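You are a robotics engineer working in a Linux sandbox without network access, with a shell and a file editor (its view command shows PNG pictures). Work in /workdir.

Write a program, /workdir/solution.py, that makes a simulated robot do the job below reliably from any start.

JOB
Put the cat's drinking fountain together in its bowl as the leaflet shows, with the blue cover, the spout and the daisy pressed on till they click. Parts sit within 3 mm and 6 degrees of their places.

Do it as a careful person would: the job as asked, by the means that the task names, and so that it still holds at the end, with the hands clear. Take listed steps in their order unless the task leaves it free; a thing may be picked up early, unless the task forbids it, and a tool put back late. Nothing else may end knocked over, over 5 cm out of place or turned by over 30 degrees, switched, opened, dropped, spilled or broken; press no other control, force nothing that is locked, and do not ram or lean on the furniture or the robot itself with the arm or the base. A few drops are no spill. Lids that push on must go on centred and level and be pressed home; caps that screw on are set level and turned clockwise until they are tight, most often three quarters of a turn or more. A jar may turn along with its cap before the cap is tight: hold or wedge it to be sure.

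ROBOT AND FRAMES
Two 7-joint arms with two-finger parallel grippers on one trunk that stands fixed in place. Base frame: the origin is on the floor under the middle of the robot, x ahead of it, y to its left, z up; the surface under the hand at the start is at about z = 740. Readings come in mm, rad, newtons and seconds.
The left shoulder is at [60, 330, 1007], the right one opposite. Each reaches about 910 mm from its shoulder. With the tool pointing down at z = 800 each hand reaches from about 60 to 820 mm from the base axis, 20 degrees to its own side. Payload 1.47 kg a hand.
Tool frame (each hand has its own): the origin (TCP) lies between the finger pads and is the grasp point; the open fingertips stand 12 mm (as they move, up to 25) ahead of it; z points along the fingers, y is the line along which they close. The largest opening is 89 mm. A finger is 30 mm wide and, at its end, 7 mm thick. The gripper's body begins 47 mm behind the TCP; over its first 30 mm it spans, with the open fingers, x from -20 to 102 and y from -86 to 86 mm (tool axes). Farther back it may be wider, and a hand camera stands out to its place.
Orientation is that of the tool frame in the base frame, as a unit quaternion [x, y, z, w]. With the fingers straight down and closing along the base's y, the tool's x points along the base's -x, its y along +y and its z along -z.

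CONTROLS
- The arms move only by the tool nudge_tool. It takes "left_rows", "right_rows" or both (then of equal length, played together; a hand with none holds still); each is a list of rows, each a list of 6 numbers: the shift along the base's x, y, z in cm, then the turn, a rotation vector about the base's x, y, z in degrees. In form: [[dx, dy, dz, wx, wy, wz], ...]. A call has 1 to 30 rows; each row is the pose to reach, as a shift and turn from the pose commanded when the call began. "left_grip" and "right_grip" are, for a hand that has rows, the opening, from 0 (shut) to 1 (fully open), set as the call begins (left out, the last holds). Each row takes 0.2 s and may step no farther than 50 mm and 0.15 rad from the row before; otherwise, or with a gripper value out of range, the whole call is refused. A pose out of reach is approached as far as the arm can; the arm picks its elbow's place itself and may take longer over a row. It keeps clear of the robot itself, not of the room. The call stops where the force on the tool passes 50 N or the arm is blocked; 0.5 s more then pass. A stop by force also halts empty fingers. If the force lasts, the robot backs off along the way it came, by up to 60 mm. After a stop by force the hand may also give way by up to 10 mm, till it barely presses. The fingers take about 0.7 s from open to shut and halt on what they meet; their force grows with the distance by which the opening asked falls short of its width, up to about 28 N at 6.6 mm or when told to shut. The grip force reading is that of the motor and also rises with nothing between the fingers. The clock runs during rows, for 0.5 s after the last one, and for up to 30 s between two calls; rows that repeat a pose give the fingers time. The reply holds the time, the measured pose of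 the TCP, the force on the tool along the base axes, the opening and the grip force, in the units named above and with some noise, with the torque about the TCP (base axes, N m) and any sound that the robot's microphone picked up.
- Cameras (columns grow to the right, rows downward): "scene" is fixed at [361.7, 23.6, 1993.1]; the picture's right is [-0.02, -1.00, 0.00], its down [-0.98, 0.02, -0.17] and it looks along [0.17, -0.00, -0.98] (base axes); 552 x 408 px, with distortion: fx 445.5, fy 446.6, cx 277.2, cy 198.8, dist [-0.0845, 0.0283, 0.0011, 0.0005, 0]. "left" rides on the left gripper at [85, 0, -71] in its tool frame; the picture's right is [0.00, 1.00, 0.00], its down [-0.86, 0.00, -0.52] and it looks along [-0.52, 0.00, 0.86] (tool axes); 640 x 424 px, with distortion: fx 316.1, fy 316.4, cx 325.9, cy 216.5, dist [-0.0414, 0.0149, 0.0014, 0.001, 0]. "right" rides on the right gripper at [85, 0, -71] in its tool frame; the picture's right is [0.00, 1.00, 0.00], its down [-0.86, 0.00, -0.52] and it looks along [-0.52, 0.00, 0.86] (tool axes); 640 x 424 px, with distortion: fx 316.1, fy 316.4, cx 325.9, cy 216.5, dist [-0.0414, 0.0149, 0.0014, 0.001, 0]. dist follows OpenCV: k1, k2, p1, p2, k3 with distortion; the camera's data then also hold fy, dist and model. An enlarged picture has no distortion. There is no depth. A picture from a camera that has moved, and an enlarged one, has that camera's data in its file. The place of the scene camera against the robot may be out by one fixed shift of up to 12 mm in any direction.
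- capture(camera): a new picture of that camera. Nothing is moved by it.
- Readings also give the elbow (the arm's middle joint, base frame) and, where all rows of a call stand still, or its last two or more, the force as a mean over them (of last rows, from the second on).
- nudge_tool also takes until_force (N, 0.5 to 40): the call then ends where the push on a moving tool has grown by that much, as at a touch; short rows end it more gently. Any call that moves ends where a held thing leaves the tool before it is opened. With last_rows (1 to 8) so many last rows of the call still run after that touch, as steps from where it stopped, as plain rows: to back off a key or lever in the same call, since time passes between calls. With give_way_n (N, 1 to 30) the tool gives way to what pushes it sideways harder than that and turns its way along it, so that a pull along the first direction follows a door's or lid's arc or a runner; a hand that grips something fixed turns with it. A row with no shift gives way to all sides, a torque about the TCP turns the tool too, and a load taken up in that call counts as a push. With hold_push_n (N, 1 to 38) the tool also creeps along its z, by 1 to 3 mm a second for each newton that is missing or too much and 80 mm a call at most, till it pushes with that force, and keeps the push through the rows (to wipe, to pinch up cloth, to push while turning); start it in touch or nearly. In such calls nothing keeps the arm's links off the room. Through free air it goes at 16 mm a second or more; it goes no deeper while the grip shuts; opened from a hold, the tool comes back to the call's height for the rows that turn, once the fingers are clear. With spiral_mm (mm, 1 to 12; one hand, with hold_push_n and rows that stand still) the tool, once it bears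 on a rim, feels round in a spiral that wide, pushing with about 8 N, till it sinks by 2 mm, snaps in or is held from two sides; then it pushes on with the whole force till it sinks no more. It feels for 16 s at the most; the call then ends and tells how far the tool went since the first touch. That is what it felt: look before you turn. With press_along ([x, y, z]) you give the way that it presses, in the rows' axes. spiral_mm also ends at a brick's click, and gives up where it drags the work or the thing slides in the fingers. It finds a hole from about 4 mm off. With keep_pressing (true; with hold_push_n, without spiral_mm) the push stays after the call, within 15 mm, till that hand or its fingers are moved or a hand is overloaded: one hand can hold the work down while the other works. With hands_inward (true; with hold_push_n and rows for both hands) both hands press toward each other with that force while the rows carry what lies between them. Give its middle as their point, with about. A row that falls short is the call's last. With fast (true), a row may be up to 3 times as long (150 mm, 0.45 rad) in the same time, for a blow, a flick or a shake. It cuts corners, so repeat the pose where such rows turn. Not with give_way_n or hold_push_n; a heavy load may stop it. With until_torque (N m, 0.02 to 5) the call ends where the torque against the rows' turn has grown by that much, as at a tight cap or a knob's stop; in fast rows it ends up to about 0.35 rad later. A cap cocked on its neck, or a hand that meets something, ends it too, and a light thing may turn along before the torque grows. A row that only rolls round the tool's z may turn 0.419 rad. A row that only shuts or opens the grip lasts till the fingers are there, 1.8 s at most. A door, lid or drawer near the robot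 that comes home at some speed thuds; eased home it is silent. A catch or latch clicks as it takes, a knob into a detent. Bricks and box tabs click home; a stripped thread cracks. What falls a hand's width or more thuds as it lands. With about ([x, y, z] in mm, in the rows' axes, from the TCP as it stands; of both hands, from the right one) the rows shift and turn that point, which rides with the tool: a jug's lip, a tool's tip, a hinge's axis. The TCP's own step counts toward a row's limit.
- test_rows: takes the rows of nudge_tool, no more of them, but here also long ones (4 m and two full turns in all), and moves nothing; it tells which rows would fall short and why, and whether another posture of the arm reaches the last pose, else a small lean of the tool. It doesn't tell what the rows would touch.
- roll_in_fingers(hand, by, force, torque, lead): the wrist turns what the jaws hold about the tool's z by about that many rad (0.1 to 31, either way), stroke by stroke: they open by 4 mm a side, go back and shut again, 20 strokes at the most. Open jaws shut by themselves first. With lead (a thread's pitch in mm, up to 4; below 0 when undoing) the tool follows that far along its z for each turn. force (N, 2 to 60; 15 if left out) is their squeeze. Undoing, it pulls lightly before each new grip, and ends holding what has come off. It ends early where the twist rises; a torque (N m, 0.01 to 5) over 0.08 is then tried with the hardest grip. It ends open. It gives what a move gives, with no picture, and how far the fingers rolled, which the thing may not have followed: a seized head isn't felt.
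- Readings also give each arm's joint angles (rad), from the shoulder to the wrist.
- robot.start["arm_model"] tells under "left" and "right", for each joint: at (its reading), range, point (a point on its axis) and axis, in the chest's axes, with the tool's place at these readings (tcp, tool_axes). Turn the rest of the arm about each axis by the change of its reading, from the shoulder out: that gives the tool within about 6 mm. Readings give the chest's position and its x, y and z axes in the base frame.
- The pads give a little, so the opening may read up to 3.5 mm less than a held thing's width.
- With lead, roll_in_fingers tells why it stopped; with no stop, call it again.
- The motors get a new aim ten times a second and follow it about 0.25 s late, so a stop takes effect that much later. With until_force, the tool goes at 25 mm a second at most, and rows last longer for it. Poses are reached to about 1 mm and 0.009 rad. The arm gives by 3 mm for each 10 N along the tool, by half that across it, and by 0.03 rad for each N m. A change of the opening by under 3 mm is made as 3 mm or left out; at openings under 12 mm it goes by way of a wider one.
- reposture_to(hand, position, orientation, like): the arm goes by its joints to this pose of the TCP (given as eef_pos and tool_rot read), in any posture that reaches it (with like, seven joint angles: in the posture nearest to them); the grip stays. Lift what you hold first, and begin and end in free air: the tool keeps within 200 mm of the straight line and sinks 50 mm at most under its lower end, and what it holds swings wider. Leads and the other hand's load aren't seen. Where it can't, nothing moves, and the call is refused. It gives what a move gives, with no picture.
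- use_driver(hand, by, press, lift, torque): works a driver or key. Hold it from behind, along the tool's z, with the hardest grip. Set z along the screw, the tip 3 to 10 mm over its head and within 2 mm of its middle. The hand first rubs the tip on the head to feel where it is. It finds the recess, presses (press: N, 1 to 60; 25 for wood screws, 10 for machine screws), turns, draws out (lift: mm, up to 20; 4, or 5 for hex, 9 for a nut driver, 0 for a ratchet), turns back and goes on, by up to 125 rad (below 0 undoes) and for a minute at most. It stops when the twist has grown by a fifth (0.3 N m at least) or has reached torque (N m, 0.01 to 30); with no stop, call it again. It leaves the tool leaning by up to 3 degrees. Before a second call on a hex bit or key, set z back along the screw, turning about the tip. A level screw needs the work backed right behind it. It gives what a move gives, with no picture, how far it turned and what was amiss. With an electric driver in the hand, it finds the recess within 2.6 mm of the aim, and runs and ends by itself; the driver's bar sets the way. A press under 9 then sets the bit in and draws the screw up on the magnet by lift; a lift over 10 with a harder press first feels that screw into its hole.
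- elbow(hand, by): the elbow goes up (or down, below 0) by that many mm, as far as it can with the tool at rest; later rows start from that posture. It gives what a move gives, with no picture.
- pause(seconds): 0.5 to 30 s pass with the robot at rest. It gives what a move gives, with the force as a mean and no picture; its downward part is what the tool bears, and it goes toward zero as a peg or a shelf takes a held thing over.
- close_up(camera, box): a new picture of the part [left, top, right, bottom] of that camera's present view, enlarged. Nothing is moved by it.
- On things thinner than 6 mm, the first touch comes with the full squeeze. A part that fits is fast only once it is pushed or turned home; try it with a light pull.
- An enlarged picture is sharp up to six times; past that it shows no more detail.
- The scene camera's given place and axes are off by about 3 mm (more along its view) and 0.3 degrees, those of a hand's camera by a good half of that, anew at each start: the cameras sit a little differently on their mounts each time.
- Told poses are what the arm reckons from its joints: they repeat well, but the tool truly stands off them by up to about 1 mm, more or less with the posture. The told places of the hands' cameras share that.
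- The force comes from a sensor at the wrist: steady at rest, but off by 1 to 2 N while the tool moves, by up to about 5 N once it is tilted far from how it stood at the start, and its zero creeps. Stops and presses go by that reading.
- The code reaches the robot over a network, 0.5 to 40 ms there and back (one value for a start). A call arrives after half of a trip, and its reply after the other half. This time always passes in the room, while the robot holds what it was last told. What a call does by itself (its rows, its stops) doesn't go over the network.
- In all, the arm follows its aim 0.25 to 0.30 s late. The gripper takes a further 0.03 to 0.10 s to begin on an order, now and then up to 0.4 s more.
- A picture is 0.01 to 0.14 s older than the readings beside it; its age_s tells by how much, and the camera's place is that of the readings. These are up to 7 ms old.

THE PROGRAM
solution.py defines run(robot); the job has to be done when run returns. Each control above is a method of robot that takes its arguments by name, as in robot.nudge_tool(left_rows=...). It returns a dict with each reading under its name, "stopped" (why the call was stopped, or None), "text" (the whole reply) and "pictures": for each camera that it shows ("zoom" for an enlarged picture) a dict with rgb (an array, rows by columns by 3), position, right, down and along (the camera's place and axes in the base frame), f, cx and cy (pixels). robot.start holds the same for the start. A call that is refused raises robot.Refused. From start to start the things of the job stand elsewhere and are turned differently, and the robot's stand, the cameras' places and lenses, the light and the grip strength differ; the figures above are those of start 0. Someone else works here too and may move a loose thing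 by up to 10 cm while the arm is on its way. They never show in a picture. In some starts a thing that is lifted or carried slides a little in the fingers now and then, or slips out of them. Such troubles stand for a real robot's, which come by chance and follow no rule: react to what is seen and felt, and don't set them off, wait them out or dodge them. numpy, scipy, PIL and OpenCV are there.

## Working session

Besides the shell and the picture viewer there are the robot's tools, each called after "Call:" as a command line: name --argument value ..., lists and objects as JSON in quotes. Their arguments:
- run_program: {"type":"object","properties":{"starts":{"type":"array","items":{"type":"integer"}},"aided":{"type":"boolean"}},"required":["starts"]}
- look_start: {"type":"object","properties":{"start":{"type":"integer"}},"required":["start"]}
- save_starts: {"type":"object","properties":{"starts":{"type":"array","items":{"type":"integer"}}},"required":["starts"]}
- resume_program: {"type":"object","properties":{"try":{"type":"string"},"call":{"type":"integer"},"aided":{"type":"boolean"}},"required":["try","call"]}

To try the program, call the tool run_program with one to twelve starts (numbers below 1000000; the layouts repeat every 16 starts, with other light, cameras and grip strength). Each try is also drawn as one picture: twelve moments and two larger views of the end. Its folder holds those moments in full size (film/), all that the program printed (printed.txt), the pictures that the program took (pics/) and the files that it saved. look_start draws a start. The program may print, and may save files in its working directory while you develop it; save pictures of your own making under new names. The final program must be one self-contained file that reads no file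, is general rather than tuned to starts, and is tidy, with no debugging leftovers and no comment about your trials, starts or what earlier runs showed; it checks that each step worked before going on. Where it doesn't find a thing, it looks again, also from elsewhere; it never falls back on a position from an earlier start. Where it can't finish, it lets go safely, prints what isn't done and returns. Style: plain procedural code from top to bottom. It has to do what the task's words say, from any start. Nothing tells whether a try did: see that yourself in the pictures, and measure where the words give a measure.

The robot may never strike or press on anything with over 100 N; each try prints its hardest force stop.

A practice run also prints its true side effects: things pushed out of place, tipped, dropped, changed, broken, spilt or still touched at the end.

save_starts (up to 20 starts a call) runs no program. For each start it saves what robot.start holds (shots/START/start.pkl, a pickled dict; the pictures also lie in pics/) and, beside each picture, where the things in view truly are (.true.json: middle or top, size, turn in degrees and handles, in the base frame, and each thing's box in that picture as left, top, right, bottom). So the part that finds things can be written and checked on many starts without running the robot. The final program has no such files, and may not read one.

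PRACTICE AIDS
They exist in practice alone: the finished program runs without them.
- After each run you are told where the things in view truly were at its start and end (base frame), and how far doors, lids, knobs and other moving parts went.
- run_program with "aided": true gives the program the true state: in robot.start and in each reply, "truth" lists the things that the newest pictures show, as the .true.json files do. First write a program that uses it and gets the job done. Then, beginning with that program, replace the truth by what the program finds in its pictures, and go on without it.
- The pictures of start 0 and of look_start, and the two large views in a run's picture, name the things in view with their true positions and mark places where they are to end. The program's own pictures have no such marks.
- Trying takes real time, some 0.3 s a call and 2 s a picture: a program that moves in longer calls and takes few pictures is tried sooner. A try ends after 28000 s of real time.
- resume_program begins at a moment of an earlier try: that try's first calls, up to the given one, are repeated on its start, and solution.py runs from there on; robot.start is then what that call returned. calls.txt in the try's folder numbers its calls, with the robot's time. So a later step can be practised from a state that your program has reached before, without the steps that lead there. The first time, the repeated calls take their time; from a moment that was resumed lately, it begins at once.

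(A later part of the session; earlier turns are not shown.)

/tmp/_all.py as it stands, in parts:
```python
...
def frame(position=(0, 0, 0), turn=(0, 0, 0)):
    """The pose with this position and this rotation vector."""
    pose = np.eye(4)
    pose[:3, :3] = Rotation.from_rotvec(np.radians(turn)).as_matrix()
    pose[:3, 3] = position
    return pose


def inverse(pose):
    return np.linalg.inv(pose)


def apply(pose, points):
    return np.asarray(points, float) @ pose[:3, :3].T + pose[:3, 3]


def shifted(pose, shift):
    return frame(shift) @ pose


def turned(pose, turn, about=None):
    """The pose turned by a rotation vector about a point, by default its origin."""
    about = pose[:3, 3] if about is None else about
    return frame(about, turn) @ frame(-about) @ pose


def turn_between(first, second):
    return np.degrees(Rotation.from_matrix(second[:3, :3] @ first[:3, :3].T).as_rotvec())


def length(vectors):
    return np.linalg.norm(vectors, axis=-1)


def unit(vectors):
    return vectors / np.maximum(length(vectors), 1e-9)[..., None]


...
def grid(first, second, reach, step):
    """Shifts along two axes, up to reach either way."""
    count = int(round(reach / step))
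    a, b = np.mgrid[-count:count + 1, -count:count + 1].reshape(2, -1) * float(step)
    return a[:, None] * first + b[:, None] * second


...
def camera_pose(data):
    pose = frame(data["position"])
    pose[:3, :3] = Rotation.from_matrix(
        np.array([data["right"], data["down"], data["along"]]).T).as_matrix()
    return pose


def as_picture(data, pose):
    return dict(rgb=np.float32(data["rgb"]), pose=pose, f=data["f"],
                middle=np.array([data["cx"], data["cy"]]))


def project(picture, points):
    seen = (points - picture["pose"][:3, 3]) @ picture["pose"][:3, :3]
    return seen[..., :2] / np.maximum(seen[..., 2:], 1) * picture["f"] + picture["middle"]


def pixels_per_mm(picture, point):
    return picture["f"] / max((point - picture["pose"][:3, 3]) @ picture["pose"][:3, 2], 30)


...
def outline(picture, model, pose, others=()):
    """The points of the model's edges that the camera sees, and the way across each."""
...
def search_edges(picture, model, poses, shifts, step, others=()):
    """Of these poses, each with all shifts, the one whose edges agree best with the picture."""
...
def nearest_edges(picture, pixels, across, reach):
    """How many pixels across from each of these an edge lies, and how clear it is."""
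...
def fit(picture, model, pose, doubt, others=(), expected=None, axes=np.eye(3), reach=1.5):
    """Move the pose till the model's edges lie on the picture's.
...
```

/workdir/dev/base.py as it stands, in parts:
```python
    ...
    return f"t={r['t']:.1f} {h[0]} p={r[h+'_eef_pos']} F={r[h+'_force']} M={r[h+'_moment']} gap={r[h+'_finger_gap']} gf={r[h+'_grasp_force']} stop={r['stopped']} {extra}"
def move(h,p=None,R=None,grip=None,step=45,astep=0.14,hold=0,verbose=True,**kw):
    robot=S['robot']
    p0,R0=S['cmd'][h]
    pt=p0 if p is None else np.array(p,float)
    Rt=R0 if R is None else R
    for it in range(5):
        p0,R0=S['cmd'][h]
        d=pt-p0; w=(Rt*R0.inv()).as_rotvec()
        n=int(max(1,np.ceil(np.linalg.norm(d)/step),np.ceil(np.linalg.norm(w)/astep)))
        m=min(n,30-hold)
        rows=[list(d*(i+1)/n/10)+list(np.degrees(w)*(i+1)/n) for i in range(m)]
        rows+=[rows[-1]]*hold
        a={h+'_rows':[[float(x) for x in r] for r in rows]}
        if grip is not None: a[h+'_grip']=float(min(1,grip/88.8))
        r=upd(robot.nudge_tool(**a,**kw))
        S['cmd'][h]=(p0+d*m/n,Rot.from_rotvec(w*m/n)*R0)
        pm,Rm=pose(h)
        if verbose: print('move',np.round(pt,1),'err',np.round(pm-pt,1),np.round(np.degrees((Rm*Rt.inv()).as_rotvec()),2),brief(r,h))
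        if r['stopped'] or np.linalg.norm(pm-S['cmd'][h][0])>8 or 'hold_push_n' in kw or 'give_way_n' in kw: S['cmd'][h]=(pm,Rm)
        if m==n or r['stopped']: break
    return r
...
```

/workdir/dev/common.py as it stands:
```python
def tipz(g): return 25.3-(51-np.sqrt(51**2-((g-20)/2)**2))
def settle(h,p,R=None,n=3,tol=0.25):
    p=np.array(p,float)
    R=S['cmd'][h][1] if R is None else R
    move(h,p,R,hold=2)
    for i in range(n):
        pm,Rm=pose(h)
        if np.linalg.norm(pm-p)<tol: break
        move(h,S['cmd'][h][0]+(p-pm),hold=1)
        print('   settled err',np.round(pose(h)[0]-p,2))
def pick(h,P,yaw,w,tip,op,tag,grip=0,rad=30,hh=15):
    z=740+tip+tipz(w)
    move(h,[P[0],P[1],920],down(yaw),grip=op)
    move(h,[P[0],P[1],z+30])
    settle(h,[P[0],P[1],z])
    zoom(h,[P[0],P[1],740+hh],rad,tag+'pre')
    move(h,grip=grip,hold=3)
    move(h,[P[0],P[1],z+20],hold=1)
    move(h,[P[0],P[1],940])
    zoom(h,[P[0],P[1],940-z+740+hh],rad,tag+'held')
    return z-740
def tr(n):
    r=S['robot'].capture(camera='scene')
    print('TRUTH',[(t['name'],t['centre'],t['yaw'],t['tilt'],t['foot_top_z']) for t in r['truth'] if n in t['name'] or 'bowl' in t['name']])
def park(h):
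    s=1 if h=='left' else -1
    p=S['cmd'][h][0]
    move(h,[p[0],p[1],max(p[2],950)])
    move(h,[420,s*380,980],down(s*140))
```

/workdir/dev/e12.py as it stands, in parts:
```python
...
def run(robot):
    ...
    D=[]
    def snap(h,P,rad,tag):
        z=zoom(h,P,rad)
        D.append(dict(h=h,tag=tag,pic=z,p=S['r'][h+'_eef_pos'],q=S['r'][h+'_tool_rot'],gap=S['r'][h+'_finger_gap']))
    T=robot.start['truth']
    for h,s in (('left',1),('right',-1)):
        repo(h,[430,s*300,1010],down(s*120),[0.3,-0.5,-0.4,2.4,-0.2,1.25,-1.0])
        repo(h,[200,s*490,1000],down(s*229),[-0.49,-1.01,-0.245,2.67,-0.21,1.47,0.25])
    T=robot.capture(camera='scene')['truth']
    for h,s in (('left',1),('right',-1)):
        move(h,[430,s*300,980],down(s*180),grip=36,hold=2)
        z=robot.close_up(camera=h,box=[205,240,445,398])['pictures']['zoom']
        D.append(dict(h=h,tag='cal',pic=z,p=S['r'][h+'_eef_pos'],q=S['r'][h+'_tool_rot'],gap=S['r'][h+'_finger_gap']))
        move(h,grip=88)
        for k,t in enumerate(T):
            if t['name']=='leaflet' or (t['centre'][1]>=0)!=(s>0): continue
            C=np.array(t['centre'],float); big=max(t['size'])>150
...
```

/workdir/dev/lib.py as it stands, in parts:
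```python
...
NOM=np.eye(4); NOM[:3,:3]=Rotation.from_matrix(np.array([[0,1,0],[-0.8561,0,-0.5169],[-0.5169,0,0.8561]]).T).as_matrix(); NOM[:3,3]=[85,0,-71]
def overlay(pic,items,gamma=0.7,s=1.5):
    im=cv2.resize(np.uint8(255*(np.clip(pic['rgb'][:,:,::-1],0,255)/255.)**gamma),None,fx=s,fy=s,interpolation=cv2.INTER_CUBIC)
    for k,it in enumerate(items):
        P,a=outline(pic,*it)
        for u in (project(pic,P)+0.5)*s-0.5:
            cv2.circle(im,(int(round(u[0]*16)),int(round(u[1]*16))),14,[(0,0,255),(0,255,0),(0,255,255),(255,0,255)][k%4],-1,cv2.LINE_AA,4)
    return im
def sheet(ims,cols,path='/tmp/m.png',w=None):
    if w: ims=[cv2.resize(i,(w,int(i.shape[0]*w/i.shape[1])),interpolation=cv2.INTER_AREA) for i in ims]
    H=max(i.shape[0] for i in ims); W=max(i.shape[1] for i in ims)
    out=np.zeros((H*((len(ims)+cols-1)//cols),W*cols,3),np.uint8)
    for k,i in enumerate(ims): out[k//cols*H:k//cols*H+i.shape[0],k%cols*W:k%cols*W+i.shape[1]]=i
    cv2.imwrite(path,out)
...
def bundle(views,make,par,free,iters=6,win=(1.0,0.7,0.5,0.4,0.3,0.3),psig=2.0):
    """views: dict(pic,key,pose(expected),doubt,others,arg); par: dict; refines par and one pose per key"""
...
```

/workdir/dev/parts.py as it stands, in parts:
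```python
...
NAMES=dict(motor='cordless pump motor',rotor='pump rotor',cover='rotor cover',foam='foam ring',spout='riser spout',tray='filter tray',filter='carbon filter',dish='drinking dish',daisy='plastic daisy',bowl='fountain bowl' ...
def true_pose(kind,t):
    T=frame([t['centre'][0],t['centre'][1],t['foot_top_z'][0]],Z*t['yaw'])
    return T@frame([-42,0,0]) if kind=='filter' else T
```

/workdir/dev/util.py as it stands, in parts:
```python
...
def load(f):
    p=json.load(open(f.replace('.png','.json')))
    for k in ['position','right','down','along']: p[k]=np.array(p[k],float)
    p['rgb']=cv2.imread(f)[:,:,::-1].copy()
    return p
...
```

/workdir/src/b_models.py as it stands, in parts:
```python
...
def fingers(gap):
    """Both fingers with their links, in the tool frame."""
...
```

Call:
run_program --starts '[4,2]' --aided true

```text
start 4: the program crashed; ended at 13 s after 8 calls; force stops 0; side effects: none; picture: runs/016_start4/film.png
truly, at the start (base frame, mm): cordless pump motor middle [734.0, 254.0, 756.0], turned 92.0 degrees; pump rotor middle [409.0, 125.0, 753.0], turned -124.0 degrees; foam ring middle [374.0, -136.0, 749.0], turned 86.0 degrees; filter tray middle [735.0, 455.0, 753.0], turned -118.0 degrees; carbon filter middle [520.0, 307.0, 752.0], turned 153.0 degrees; carbon filter middle [473.0, -307.0, 752.0], turned 60.0 degrees; drinking dish middle [769.0, -248.0, 748.0], turned 64.0 degrees; rotor cover middle [470.0, 121.0, 753.0], turned -130.0 degrees; riser spout middle [568.0, -74.0, 779.0], turned -117.0 degrees; plastic daisy middle [435.0, -28.0, 754.0], turned -57.0 degrees; fountain bowl middle [630.0, 100.0, 785.0], turned -90.0 degrees
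truly, at the end (base frame, mm): cordless pump motor middle [734.0, 254.0, 756.0], turned 92.0 degrees; pump rotor middle [409.0, 125.0, 753.0], turned -124.0 degrees; foam ring middle [374.0, -136.0, 749.0], turned 86.0 degrees; filter tray middle [735.0, 455.0, 753.0], turned -118.0 degrees; carbon filter middle [520.0, 307.0, 752.0], turned 153.0 degrees; carbon filter middle [473.0, -307.0, 752.0], turned 60.0 degrees; drinking dish middle [769.0, -248.0, 748.0], turned 64.0 degrees; rotor cover middle [470.0, 121.0, 753.0], turned -130.0 degrees; riser spout middle [568.0, -74.0, 779.0], turned -117.0 degrees; plastic daisy middle [435.0, -28.0, 754.0], turned -57.0 degrees; fountain bowl middle [630.0, 100.0, 785.0], turned -90.0 degrees
Traceback (most recent call last):
  File "solution.py", line 138, in run
    if np.hypot(p[0]-T0(T)[0],p[1]-T0(T)[1])<190 and p[2]<880: p=p-R.apply(ALONG)*(880-p[2])/np.sin(np.radians(el))
                     ~~^^^
  File "solution.py", line 154, in T0
    def T0(T): return [t for t in T if 'bowl' in t['name']][0]['centre']
                      ~~~~~~~~~~~~~~~~~~~~~~~~~~~~~~~~~~~~~^^^
IndexError: list index out of range

start 2: the program crashed; ended at 13 s after 8 calls; force stops 0; side effects: none; picture: runs/016_start2/film.png
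truly, at the start (base frame, mm): cordless pump motor middle [478.0, -19.0, 756.0], turned -91.0 degrees; pump rotor middle [800.0, 94.0, 753.0], turned -105.0 degrees; foam ring middle [486.0, -134.0, 749.0], turned 83.0 degrees; filter tray middle [795.0, 249.0, 753.0], turned -12.0 degrees; carbon filter middle [534.0, 219.0, 752.0], turned -46.0 degrees; carbon filter middle [398.0, -314.0, 752.0], turned -95.0 degrees; drinking dish middle [701.0, -494.0, 748.0], turned -106.0 degrees; rotor cover middle [769.0, 14.0, 753.0], turned -177.0 degrees; riser spout middle [540.0, -222.0, 779.0], turned -115.0 degrees; plastic daisy middle [619.0, -284.0, 754.0], turned 73.0 degrees; fountain bowl middle [630.0, -50.0, 785.0], turned -90.0 degrees
truly, at the end (base frame, mm): cordless pump motor middle [478.0, -19.0, 756.0], turned -91.0 degrees; pump rotor middle [800.0, 94.0, 753.0], turned -105.0 degrees; foam ring middle [486.0, -134.0, 749.0], turned 83.0 degrees; filter tray middle [795.0, 249.0, 753.0], turned -12.0 degrees; carbon filter middle [534.0, 219.0, 752.0], turned -46.0 degrees; carbon filter middle [398.0, -314.0, 752.0], turned -95.0 degrees; drinking dish middle [701.0, -494.0, 748.0], turned -106.0 degrees; rotor cover middle [769.0, 14.0, 753.0], turned -177.0 degrees; riser spout middle [540.0, -222.0, 779.0], turned -115.0 degrees; plastic daisy middle [619.0, -284.0, 754.0], turned 73.0 degrees
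Traceback (most recent call last):
  File "solution.py", line 138, in run
    if np.hypot(p[0]-T0(T)[0],p[1]-T0(T)[1])<190 and p[2]<880: p=p-R.apply(ALONG)*(880-p[2])/np.sin(np.radians(el))
                     ~~^^^
  File "solution.py", line 154, in T0
    def T0(T): return [t for t in T if 'bowl' in t['name']][0]['centre']
                      ~~~~~~~~~~~~~~~~~~~~~~~~~~~~~~~~~~~~~^^^
IndexError: list index out of range
```

```bash
cd /workdir; ls runs/016_start2/pics; cat runs/016_start2/calls.txt | cut -c1-150; python3 -c "
import pickle,glob
for f in sorted(glob.glob('runs/01[345]*/data.pkl')):
    d=pickle.load(open(f,'rb')); print(f,len(d['truth']),any('bowl' in t['name'] for t in d['truth']))
"; cp runs/016_start2/pics/*scene.png /tmp/ ; ls /tmp/*scene.png
```

```text
000_left.json
000_left.png
000_right.json
000_right.png
000_scene.json
000_scene.png
006_scene.json
006_scene.png
008_zoom.json
008_zoom.png
1 2.6 s reposture_to
2 4.7 s reposture_to
3 7.2 s reposture_to
4 9.2 s reposture_to
5 9.2 s capture
6 11.8 s nudge_tool
7 11.8 s close_up
8 13.0 s nudge_tool
runs/013_start0/data.pkl 10 False
runs/013_start1/data.pkl 10 False
runs/013_start2/data.pkl 10 False
runs/013_start3/data.pkl 10 False
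runs/013_start4/data.pkl 10 False
runs/013_start5/data.pkl 10 False
runs/013_start6/data.pkl 10 False
runs/013_start7/data.pkl 10 False
runs/014_start10/data.pkl 10 False
runs/014_start11/data.pkl 10 False
runs/014_start12/data.pkl 10 False
runs/014_start13/data.pkl 10 False
runs/014_start14/data.pkl 10 False
runs/014_start15/data.pkl 10 False
runs/014_start8/data.pkl 10 False
runs/014_start9/data.pkl 10 False
runs/015_start13/data.pkl 10 False
runs/015_start19/data.pkl 10 False
runs/015_start22/data.pkl 10 False
runs/015_start31/data.pkl 10 False
runs/015_start42/data.pkl 10 False
runs/015_start55/data.pkl 10 False
/tmp/000_scene.png
/tmp/006_scene.png
```

```bash
cd /workdir; sed -i "s/    T=robot.capture(camera='scene')\['truth'\]/    T=robot.capture(camera='scene')['truth']+[t for t in T if 'bowl' in t['name']]/" dev/e12.py; cat dev/base.py dev/common.py dev/e12.py > solution.py; sed -i 's/^    print(.repo.*$/    pass/; s/verbose=True/verbose=False/' solution.py; python3 -c "
import pickle
d=pickle.load(open('runs/013_start2/data.pkl','rb')); print([t['name'] for t in d['start']['truth']])"
```

```text
['cordless pump motor', 'pump rotor', 'foam ring', 'filter tray', 'carbon filter', 'carbon filter', 'drinking dish', 'rotor cover', 'riser spout', 'plastic daisy', 'fountain bowl']
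```

Call:
run_program --starts '[4,2]' --aided true

```text
start 4: the program ran to its end; ended at 307 s after 256 calls; force stops 0; side effects: none; picture: runs/017_start4/film.png
truly, at the start (base frame, mm): cordless pump motor middle [734.0, 254.0, 756.0], turned 92.0 degrees; pump rotor middle [409.0, 125.0, 753.0], turned -124.0 degrees; foam ring middle [374.0, -136.0, 749.0], turned 86.0 degrees; filter tray middle [735.0, 455.0, 753.0], turned -118.0 degrees; carbon filter middle [520.0, 307.0, 752.0], turned 153.0 degrees; carbon filter middle [473.0, -307.0, 752.0], turned 60.0 degrees; drinking dish middle [769.0, -248.0, 748.0], turned 64.0 degrees; rotor cover middle [470.0, 121.0, 753.0], turned -130.0 degrees; riser spout middle [568.0, -74.0, 779.0], turned -117.0 degrees; plastic daisy middle [435.0, -28.0, 754.0], turned -57.0 degrees; fountain bowl middle [630.0, 100.0, 785.0], turned -90.0 degrees
truly, at the end (base frame, mm): cordless pump motor middle [734.0, 254.0, 756.0], turned 92.0 degrees; pump rotor middle [409.0, 125.0, 753.0], turned -124.0 degrees; foam ring middle [374.0, -136.0, 749.0], turned 86.0 degrees; filter tray middle [735.0, 455.0, 753.0], turned -118.0 degrees; carbon filter middle [520.0, 307.0, 752.0], turned 153.0 degrees; carbon filter middle [473.0, -307.0, 752.0], turned 60.0 degrees; drinking dish middle [769.0, -248.0, 748.0], turned 64.0 degrees; rotor cover middle [470.0, 121.0, 753.0], turned -130.0 degrees; riser spout middle [568.0, -74.0, 779.0], turned -117.0 degrees; plastic daisy middle [435.0, -28.0, 754.0], turned -57.0 degrees

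start 2: the program ran to its end; ended at 222 s after 185 calls; force stops 0; side effects: none; picture: runs/017_start2/film.png
truly, at the start (base frame, mm): cordless pump motor middle [478.0, -19.0, 756.0], turned -91.0 degrees; pump rotor middle [800.0, 94.0, 753.0], turned -105.0 degrees; foam ring middle [486.0, -134.0, 749.0], turned 83.0 degrees; filter tray middle [795.0, 249.0, 753.0], turned -12.0 degrees; carbon filter middle [534.0, 219.0, 752.0], turned -46.0 degrees; carbon filter middle [398.0, -314.0, 752.0], turned -95.0 degrees; drinking dish middle [701.0, -494.0, 748.0], turned -106.0 degrees; rotor cover middle [769.0, 14.0, 753.0], turned -177.0 degrees; riser spout middle [540.0, -222.0, 779.0], turned -115.0 degrees; plastic daisy middle [619.0, -284.0, 754.0], turned 73.0 degrees; fountain bowl middle [630.0, -50.0, 785.0], turned -90.0 degrees
truly, at the end (base frame, mm): cordless pump motor middle [478.0, -19.0, 756.0], turned -91.0 degrees; pump rotor middle [800.0, 94.0, 753.0], turned -105.0 degrees; foam ring middle [486.0, -134.0, 749.0], turned 83.0 degrees; filter tray middle [795.0, 249.0, 753.0], turned -12.0 degrees; carbon filter middle [534.0, 219.0, 752.0], turned -46.0 degrees; carbon filter middle [398.0, -314.0, 752.0], turned -95.0 degrees; drinking dish middle [701.0, -494.0, 748.0], turned -106.0 degrees; rotor cover middle [769.0, 14.0, 753.0], turned -177.0 degrees; riser spout middle [540.0, -222.0, 779.0], turned -115.0 degrees; plastic daisy middle [619.0, -284.0, 754.0], turned 73.0 degrees
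```

```bash
cd /workdir; cat > dev/t_parts.py <<'E'
exec(open('/workdir/dev/lib.py').read()); exec(open('/workdir/dev/parts.py').read())
KIND={v:k for k,v in NAMES.items()}
def tool(x):
    T=np.eye(4); T[:3,:3]=Rotation.from_quat(x['q']).as_matrix(); T[:3,3]=x['p']; return T
def load(f):
    d=pickle.load(open(f,'rb')); out=[]; fix={}; mounts={}
    for h in ('left','right'):
        Ms=[inverse(tool(x))@camera_pose(x['pic']) for x in d['D'] if x['h']==h]
        M=np.eye(4); M[:3,3]=np.mean([m[:3,3] for m in Ms],0); M[:3,:3]=Rotation.from_matrix([m[:3,:3] for m in Ms]).mean().as_matrix(); mounts[h]=M
        if '-v' in sys.argv: print(h,M[:3,3],np.std([m[:3,3] for m in Ms],0),turn_between(NOM,M),np.std([turn_between(M,m) for m in Ms],0))
    for x in d['D']:
        h=x['h']
        if x['tag']=='cal':
            pic=as_picture(x['pic'],mounts[h]); m=fingers(x['gap'])
            T=search_edges(pic,m,[np.eye(4)],grid(X,Y,6,0.5),0.5); T,q=fit(pic,m,T,[2,2,2,.2,.2,.2],expected=np.eye(4))
            if '-v' in sys.argv: print(h,'cal',T[:3,3],turn_between(np.eye(4),T),q)
            fix[h]=inverse(mounts[h])@inverse(T)@mounts[h]
        else:
            t=d['T'][x['tag']]; k=KIND[t['name']]; cam=camera_pose(x['pic'])
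            out.append(dict(kind=k,key=(f,x['tag']),h=h,pic=as_picture(x['pic'],cam@fix[h]),pose=true_pose(k,t),doubt=[1,1,.15,.05,.05,1],others=[(fingers(x['gap']),cam@inverse(mounts[h]))]))
    return out
V=[v for f in sorted(glob.glob('/workdir/runs/017*/data.pkl')) for v in load(f)]
if __name__=='__main__':
    ims=[]
    for k in sys.argv[1].split(','):
        make=globals()['m_'+k]; par=globals()['P_'+k]; vs=[v for v in V if v['kind']==k]
        _,cur=bundle(vs,make,par,[],win=(2,1.5,1,0.7))
        for v in vs: v['init']=cur[v['key']]
        if '-b' in sys.argv: par,cur=bundle(vs,make,par,list(par),psig=1.0,win=(1.5,1,1,0.7,0.5,0.4,0.3,0.3))
        for key in cur:
            v=[v for v in vs if v['key']==key][0]; print(k,len([v for v in vs if v['key']==key]),(cur[key]-v['pose'])[:3,3],turn_between(v['pose'],cur[key]))
        sel=[int(a) for a in sys.argv[2].split(',')]
        ims+=[overlay(v['pic'],[(make(par),cur[v['key']],v['others'])],s=1.0) for v in [vs[i%len(vs)] for i in sel]]
    sheet(ims,3)
E
python3 dev/t_parts.py motor,rotor,cover 0,3,6 -v
```

```text
left [ 85.18  -0.3  -71.43] [0.47 0.34 0.22] [-0.03  0.03 -0.04] [0.04 0.09 0.04]
right [ 85.01   0.14 -70.04] [0.33 0.27 0.15] [-0.02 -0.01 -0.04] [0.06 0.06 0.04]
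left cal [-1.2   0.98  1.23] [ 0.06 -0.02  0.03] 0.9957627118644068
right cal [1.62 0.65 1.11] [-0.05 -0.03  0.01] 0.9830508474576272
left [ 84.91  -0.06 -71.48] [0.34 0.53 0.17] [-0.   -0.03 -0.02] [0.05 0.05 0.05]
right [ 85.12   0.09 -69.98] [0.28 0.26 0.21] [ 0.01 -0.05  0.  ] [0.06 0.05 0.04]
left cal [ 1.44  0.02 -1.89] [ 0.26 -0.03 -0.18] 0.9957627118644068
right cal [ 0.15 -1.35  2.98] [ 0.03 -0.03  0.05] 0.9915254237288136
 share 0.45
motor 5 [ 0.11  0.28 -0.76] [ 0.06 -0.03  0.15]
motor 5 [-0.86 -0.26 -1.47] [-0.03  0.05  0.04]
 share 0.56
rotor 5 [-0.35  0.16 -0.75] [-0.05 -0.    0.11]
 share 0.41
cover 5 [-0.83  0.11 -0.87] [-0.02  0.05  0.  ]
```

View /tmp/m.png

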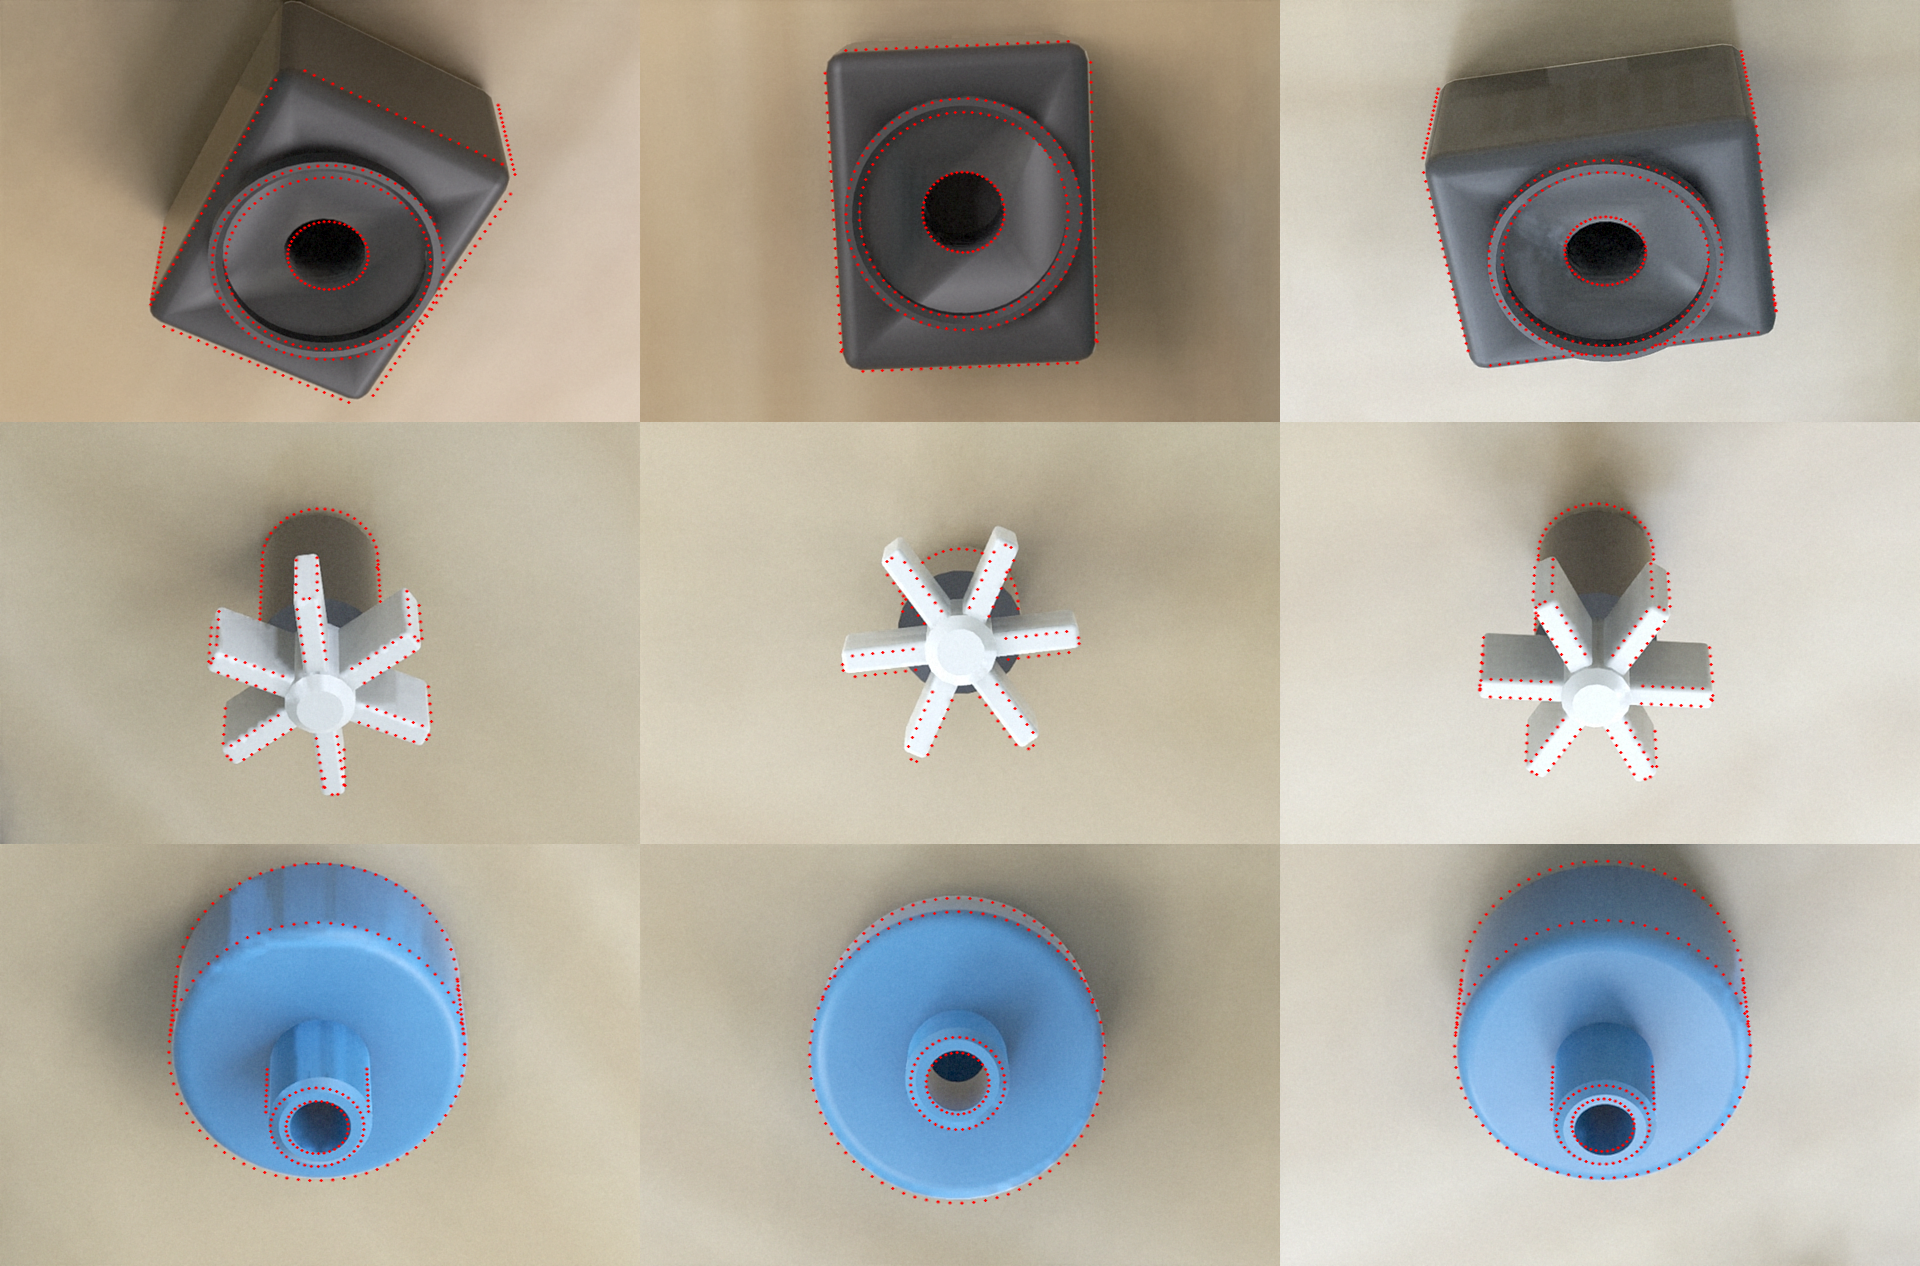

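```bash
cd /workdir; python3 dev/t_parts.py tray,dish,filter,bowl 0,3,6
```

```text
 share 0.71
tray 4 [-0.68  0.34 -0.99] [ 0.06  0.07 -0.01]
 share 0.7
dish 4 [ 0.41 -0.7  -0.96] [0.05 0.11 0.01]
dish 3 [ 0.05  0.14 -0.46] [ 0.06  0.08 -0.  ]
 share 0.55
filter 5 [ 0.17  0.55 -0.44] [-0.04 -0.01 -0.52]
filter 5 [ 0.4  -0.19 -0.46] [-0.05 -0.14  0.01]
filter 5 [-0.57 -0.33 -0.49] [-0.09 -0.06 -0.26]
filter 5 [ 0.2  -0.16  0.1 ] [-0.01 -0.08  0.24]
 share 0.58
bowl 10 [ 0.4  -0.15  0.75] [-0.04 -0.26  0.1 ]
bowl 10 [-0.78  0.09  0.64] [-0.05  0.05  0.05]
```

View /tmp/m.png

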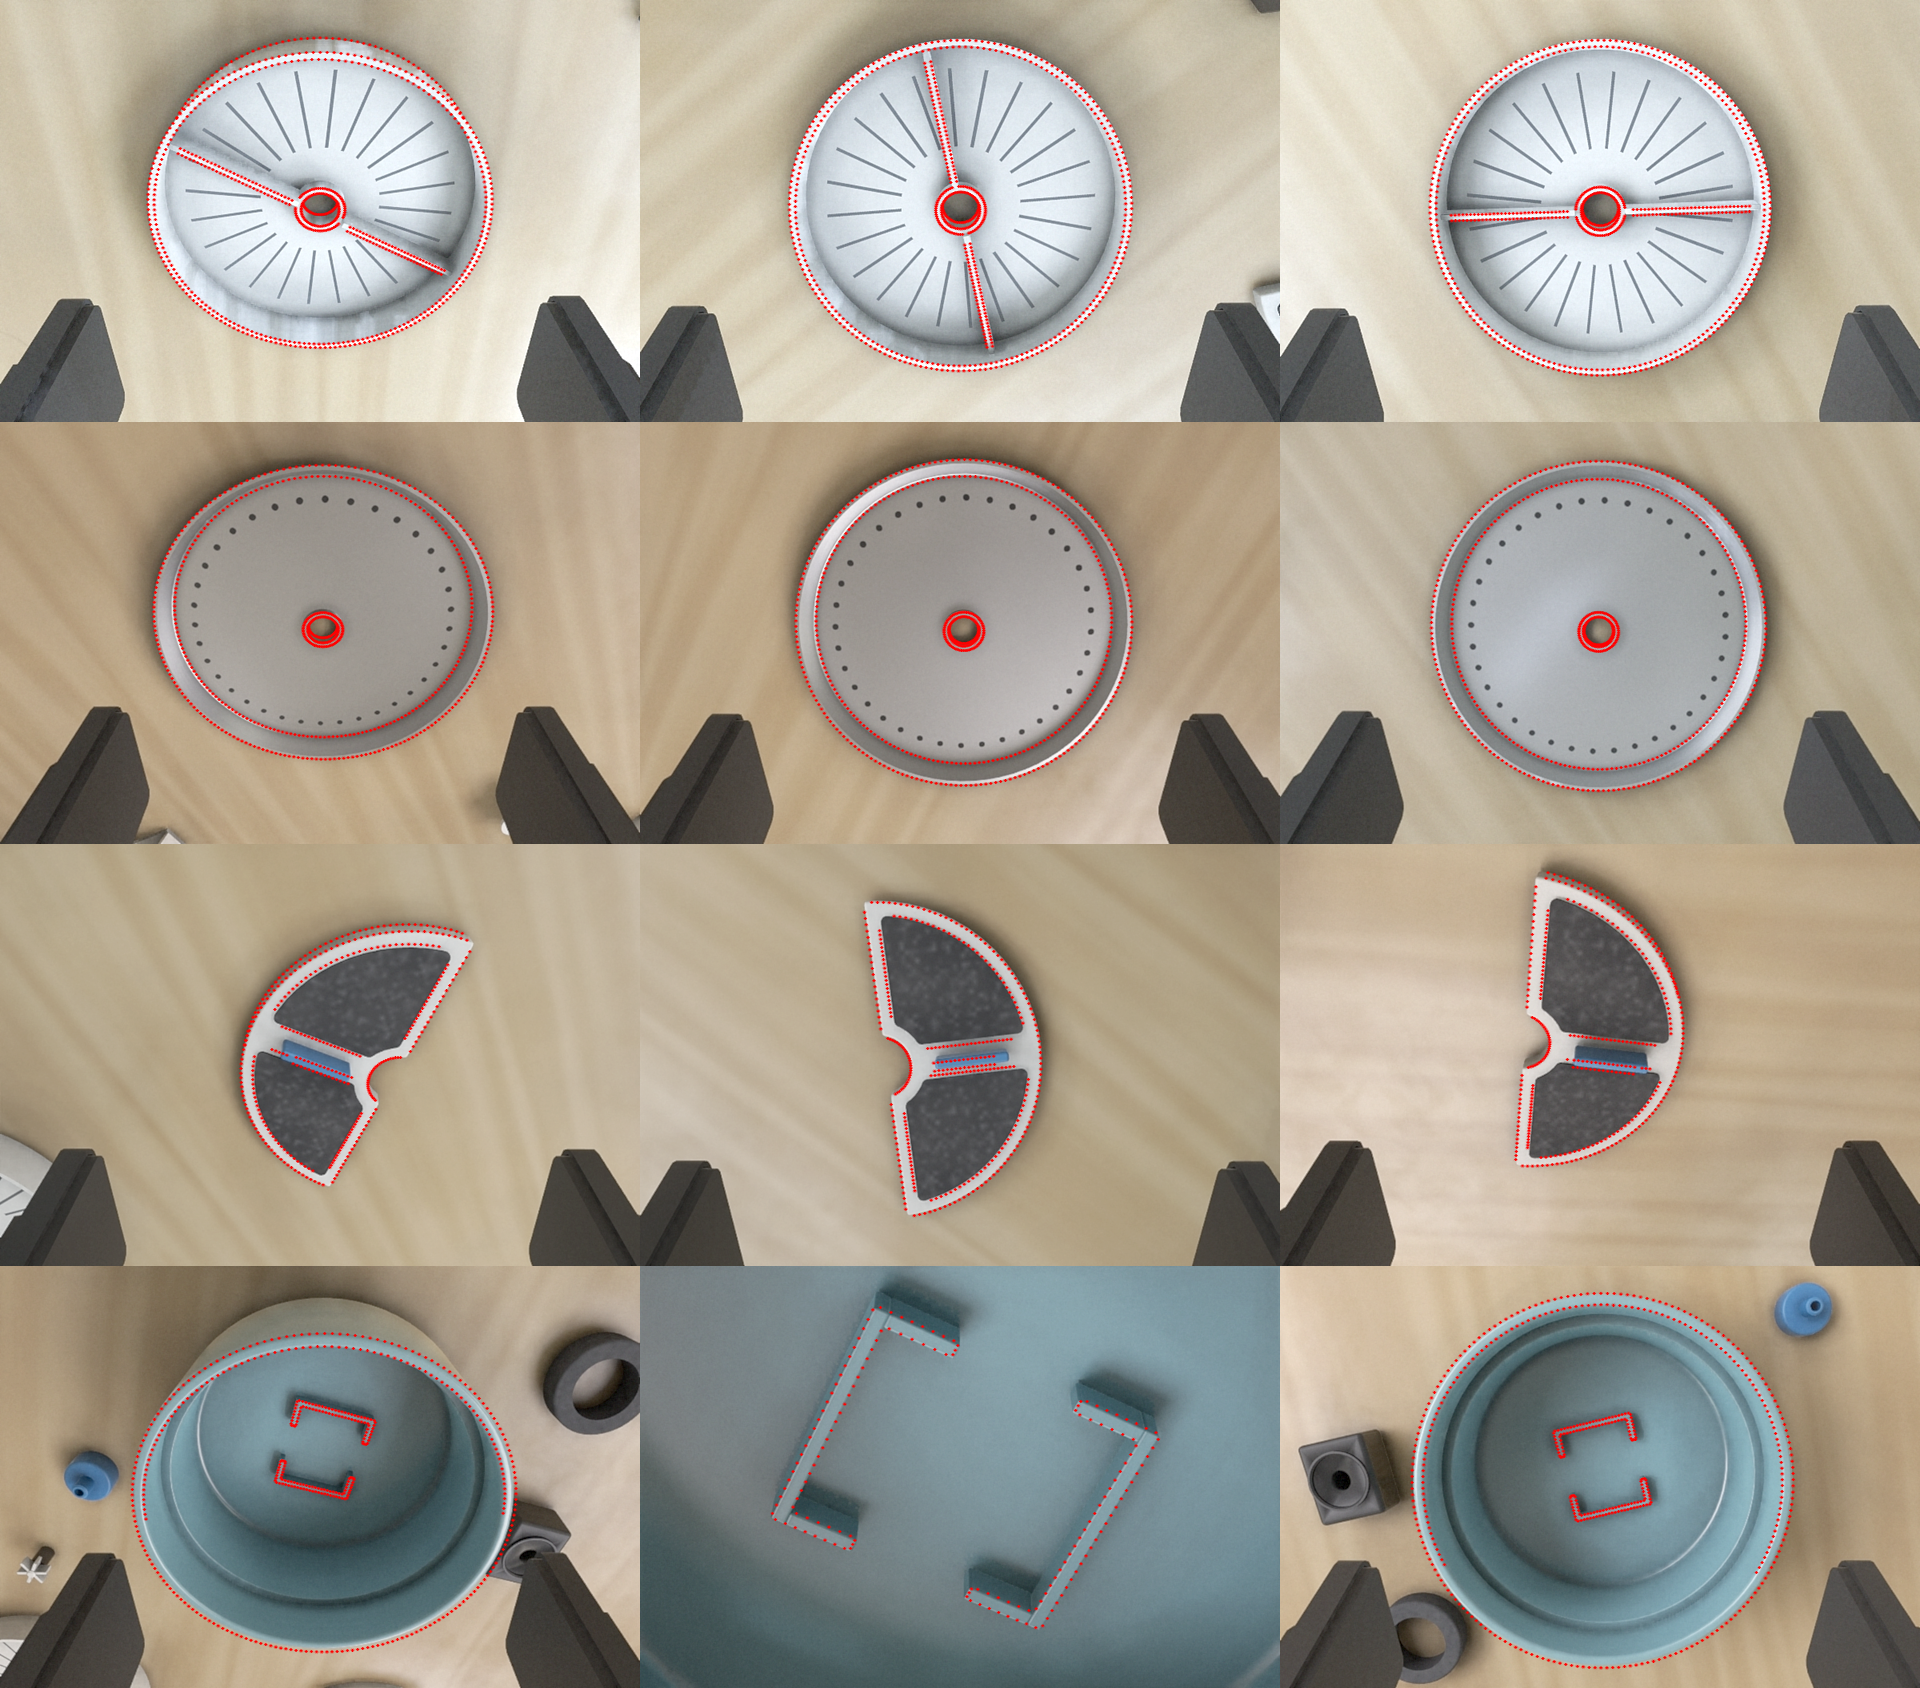

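```bash
cd /workdir; cat > dev/t_joint.py <<'E'
import sys; _a=sys.argv; __name__='x'
exec(open('/workdir/dev/t_parts.py').read())
def pts(m,pose,pic):
    eye,edges=pic['pose'][:3,3],m['edges']
    points,along,radius=apply(pose,edges[:,:3]),edges[:,3:6]@pose[:3,:3].T,edges[:,6:]
    side=np.cross(along,eye-points); share=np.clip(radius/np.maximum(length(side),1e-6)[:,None],-1,1); side=unit(side)
    return points+radius*(side*np.sqrt(1-share**2)+np.cross(side,along)*share)
kinds=_a[1].split(','); vs=[v for v in V if v['kind'] in kinds]
FIX=dict(motor=['x','y','hc'],rotor=[],cover=['R','H','z0'],foam=['R','h'],spout=['H','z0'],tray=['R','h'],filter=['H'],dish=['R','h'],daisy=['H'],bowl=['R','h'])
idx={}; sig=[]
def var(k,s):
    if k not in idx: idx[k]=len(sig); sig.append(s)
    return idx[k]
for i,v in enumerate(vs):
    k=v['kind']; v['i']=[var((k,n),0.15 if n in FIX[k] else 1.5 if k!='daisy' else 4) for n in globals()['P_'+k]]+[var((v['key'],j),s) for j,s in enumerate((.6,.6,.5))]+[var((v['key'][0],v['h'],j),s) for j,s in enumerate((2,2,2,.15,.15,.15))]+[var((i,j),.25) for j in range(3)]
x=np.zeros(len(sig)); sig=np.array(sig)
def state(v,x):
    k=v['kind']; P=globals()['P_'+k]; y=x[v['i']]; n=len(P); par={a:P[a]+y[j] for j,a in enumerate(P)}
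    pose=shifted(turned(v['pose'],Z*y[n+2]),[y[n],y[n+1],0])
    cam=shifted(v['pic']['pose']@frame(y[n+3:n+6],y[n+6:n+9]),y[n+9:])
    return globals()['m_'+k](par),pose,{**v['pic'],'pose':cam}
for w in (2,1.5,1.2,1,.8,.6,.5,.4,.3,.3):
    H=np.diag(1/sig**2); g=-x/sig**2; tot={}
    for v in vs:
        m,pose,pic=state(v,x); P,ac=outline(pic,m,pose,v['others']); A=pts(m,pose,pic); ii=np.array([np.argmin(length(A-p)) for p in P])
        sc=pixels_per_mm(pic,P.mean(0)); px=project(pic,P); W=max(2.5,w*sc); off,cl=nearest_edges(pic,px,ac,W); E=np.zeros((len(P),len(v['i'])))
        for j,k in enumerate(v['i']):
            for e in (1e-3,-1e-3):
                x2=x.copy(); x2[k]+=e; m2,p2,c2=state(v,x2)
                if len(m2['edges'])==len(m['edges']):
                    d=project(c2,pts(m2,p2,c2)[ii])-px
                    if np.abs(d).max()<.5: E[:,j]=(d*ac).sum(1)/e; break
        nz=0.3+0.05*sc; wt=cl/(1+(off/max(nz,0.5*W))**2)**2*min(1,100/len(P))/nz**2
        H[np.ix_(v['i'],v['i'])]+=E.T*wt@E; g[v['i']]+=E.T*wt@off; tot.setdefault(v['kind'],[]).append(np.mean((cl>0.5)&(np.abs(off)<0.8+0.1*sc)))
    x+=np.linalg.solve(H,g)
sd=np.sqrt(np.diag(np.linalg.inv(H)))
for k in kinds:
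    P=globals()['P_'+k]; print(f'P_{k}=dict('+','.join(f'{a}={P[a]+x[idx[k,a]]:.2f}' for a in P)+') #',round(np.mean(tot[k]),2))
for k in idx:
    if len(k)==3 and k[2]==0: i=idx[k]; print(k[0][-16:-9],k[1],x[i:i+6],sd[i:i+6])
ims=[]
for k in _a[2].split(','):
    w=[v for v in vs if v['kind']==k]
    for i in (0,3,6):
        v=w[i%len(w)]; m,pose,pic=state(v,x); ims.append(overlay(pic,[(m,pose,v['others'])],s=1))
sheet(ims,3)
E
time python3 dev/t_joint.py motor,rotor,cover,foam,spout,tray,filter,dish,bowl,daisy foam,spout,daisy,motor
```

```text
P_motor=dict(r=2.73,x=24.86,y=19.79,h=30.30,ro=17.88,ri=15.62,hc=32.60,rw=6.20,hw=30.00) # 0.79
P_rotor=dict(rm=5.43,z0=0.29,t=0.98,R=9.95,h=24.08) # 0.9
P_cover=dict(R=14.99,z0=-0.03,r=-0.00,h=13.49,rn=5.02,rt=4.01,H=26.98,rb=2.94) # 0.92
P_foam=dict(R=29.06,ri=18.58,h=17.91,r=1.96,q=-0.00) # 0.93
P_spout=dict(rf=9.57,z0=0.05,R=8.05,h=67.78,rp=6.03,rt=5.05,H=77.83,rb=3.90) # 0.88
P_tray=dict(R=85.71,R0=85.36,ri=83.00,h=25.97,ro=13.06,rb=9.99,hh=11.76,t=1.49,hd=16.63,zb=1.76) # 0.9
P_filter=dict(R=81.13,h=9.26,x=3.22,rn=15.61,Rp=74.43,hp=10.79,xp=9.93,yp=8.86,t=2.04,t0=25.00,t1=60.00,H=23.28) # 0.95
P_dish=dict(R=96.20,h=15.89,ro=11.89,rb=8.97,hh=5.74,zb=5.59,rf=88.33,hf=2.51) # 0.79
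P_bowl=dict(R=91.95,h=90.38,r=2.47,x=26.16,y=21.14,t=2.76,hc=15.48,g=12.21) # 0.93
P_daisy=dict(rp=9.77,c=23.23,h=19.98,tl=14.71,el=0.48,ph=-0.05,rk=9.82,r=6.98,H=27.79) # 0.2
_start2 left [-0.51  0.27 -1.48  0.02  0.07 -0.02] [0.41 0.32 0.26 0.06 0.08 0.12]
_start2 right [ 0.22 -0.57 -1.71 -0.18  0.01  0.1 ] [0.13 0.09 0.21 0.02 0.03 0.06]
_start4 left [ 0.   -0.48 -1.24 -0.2   0.02  0.07] [0.16 0.11 0.22 0.02 0.03 0.07]
_start4 right [-0.14  0.09 -1.15  0.03  0.08  0.01] [0.14 0.11 0.22 0.02 0.03 0.07]
real	0m24.074s
user	0m23.817s
sys	0m0.376s
```

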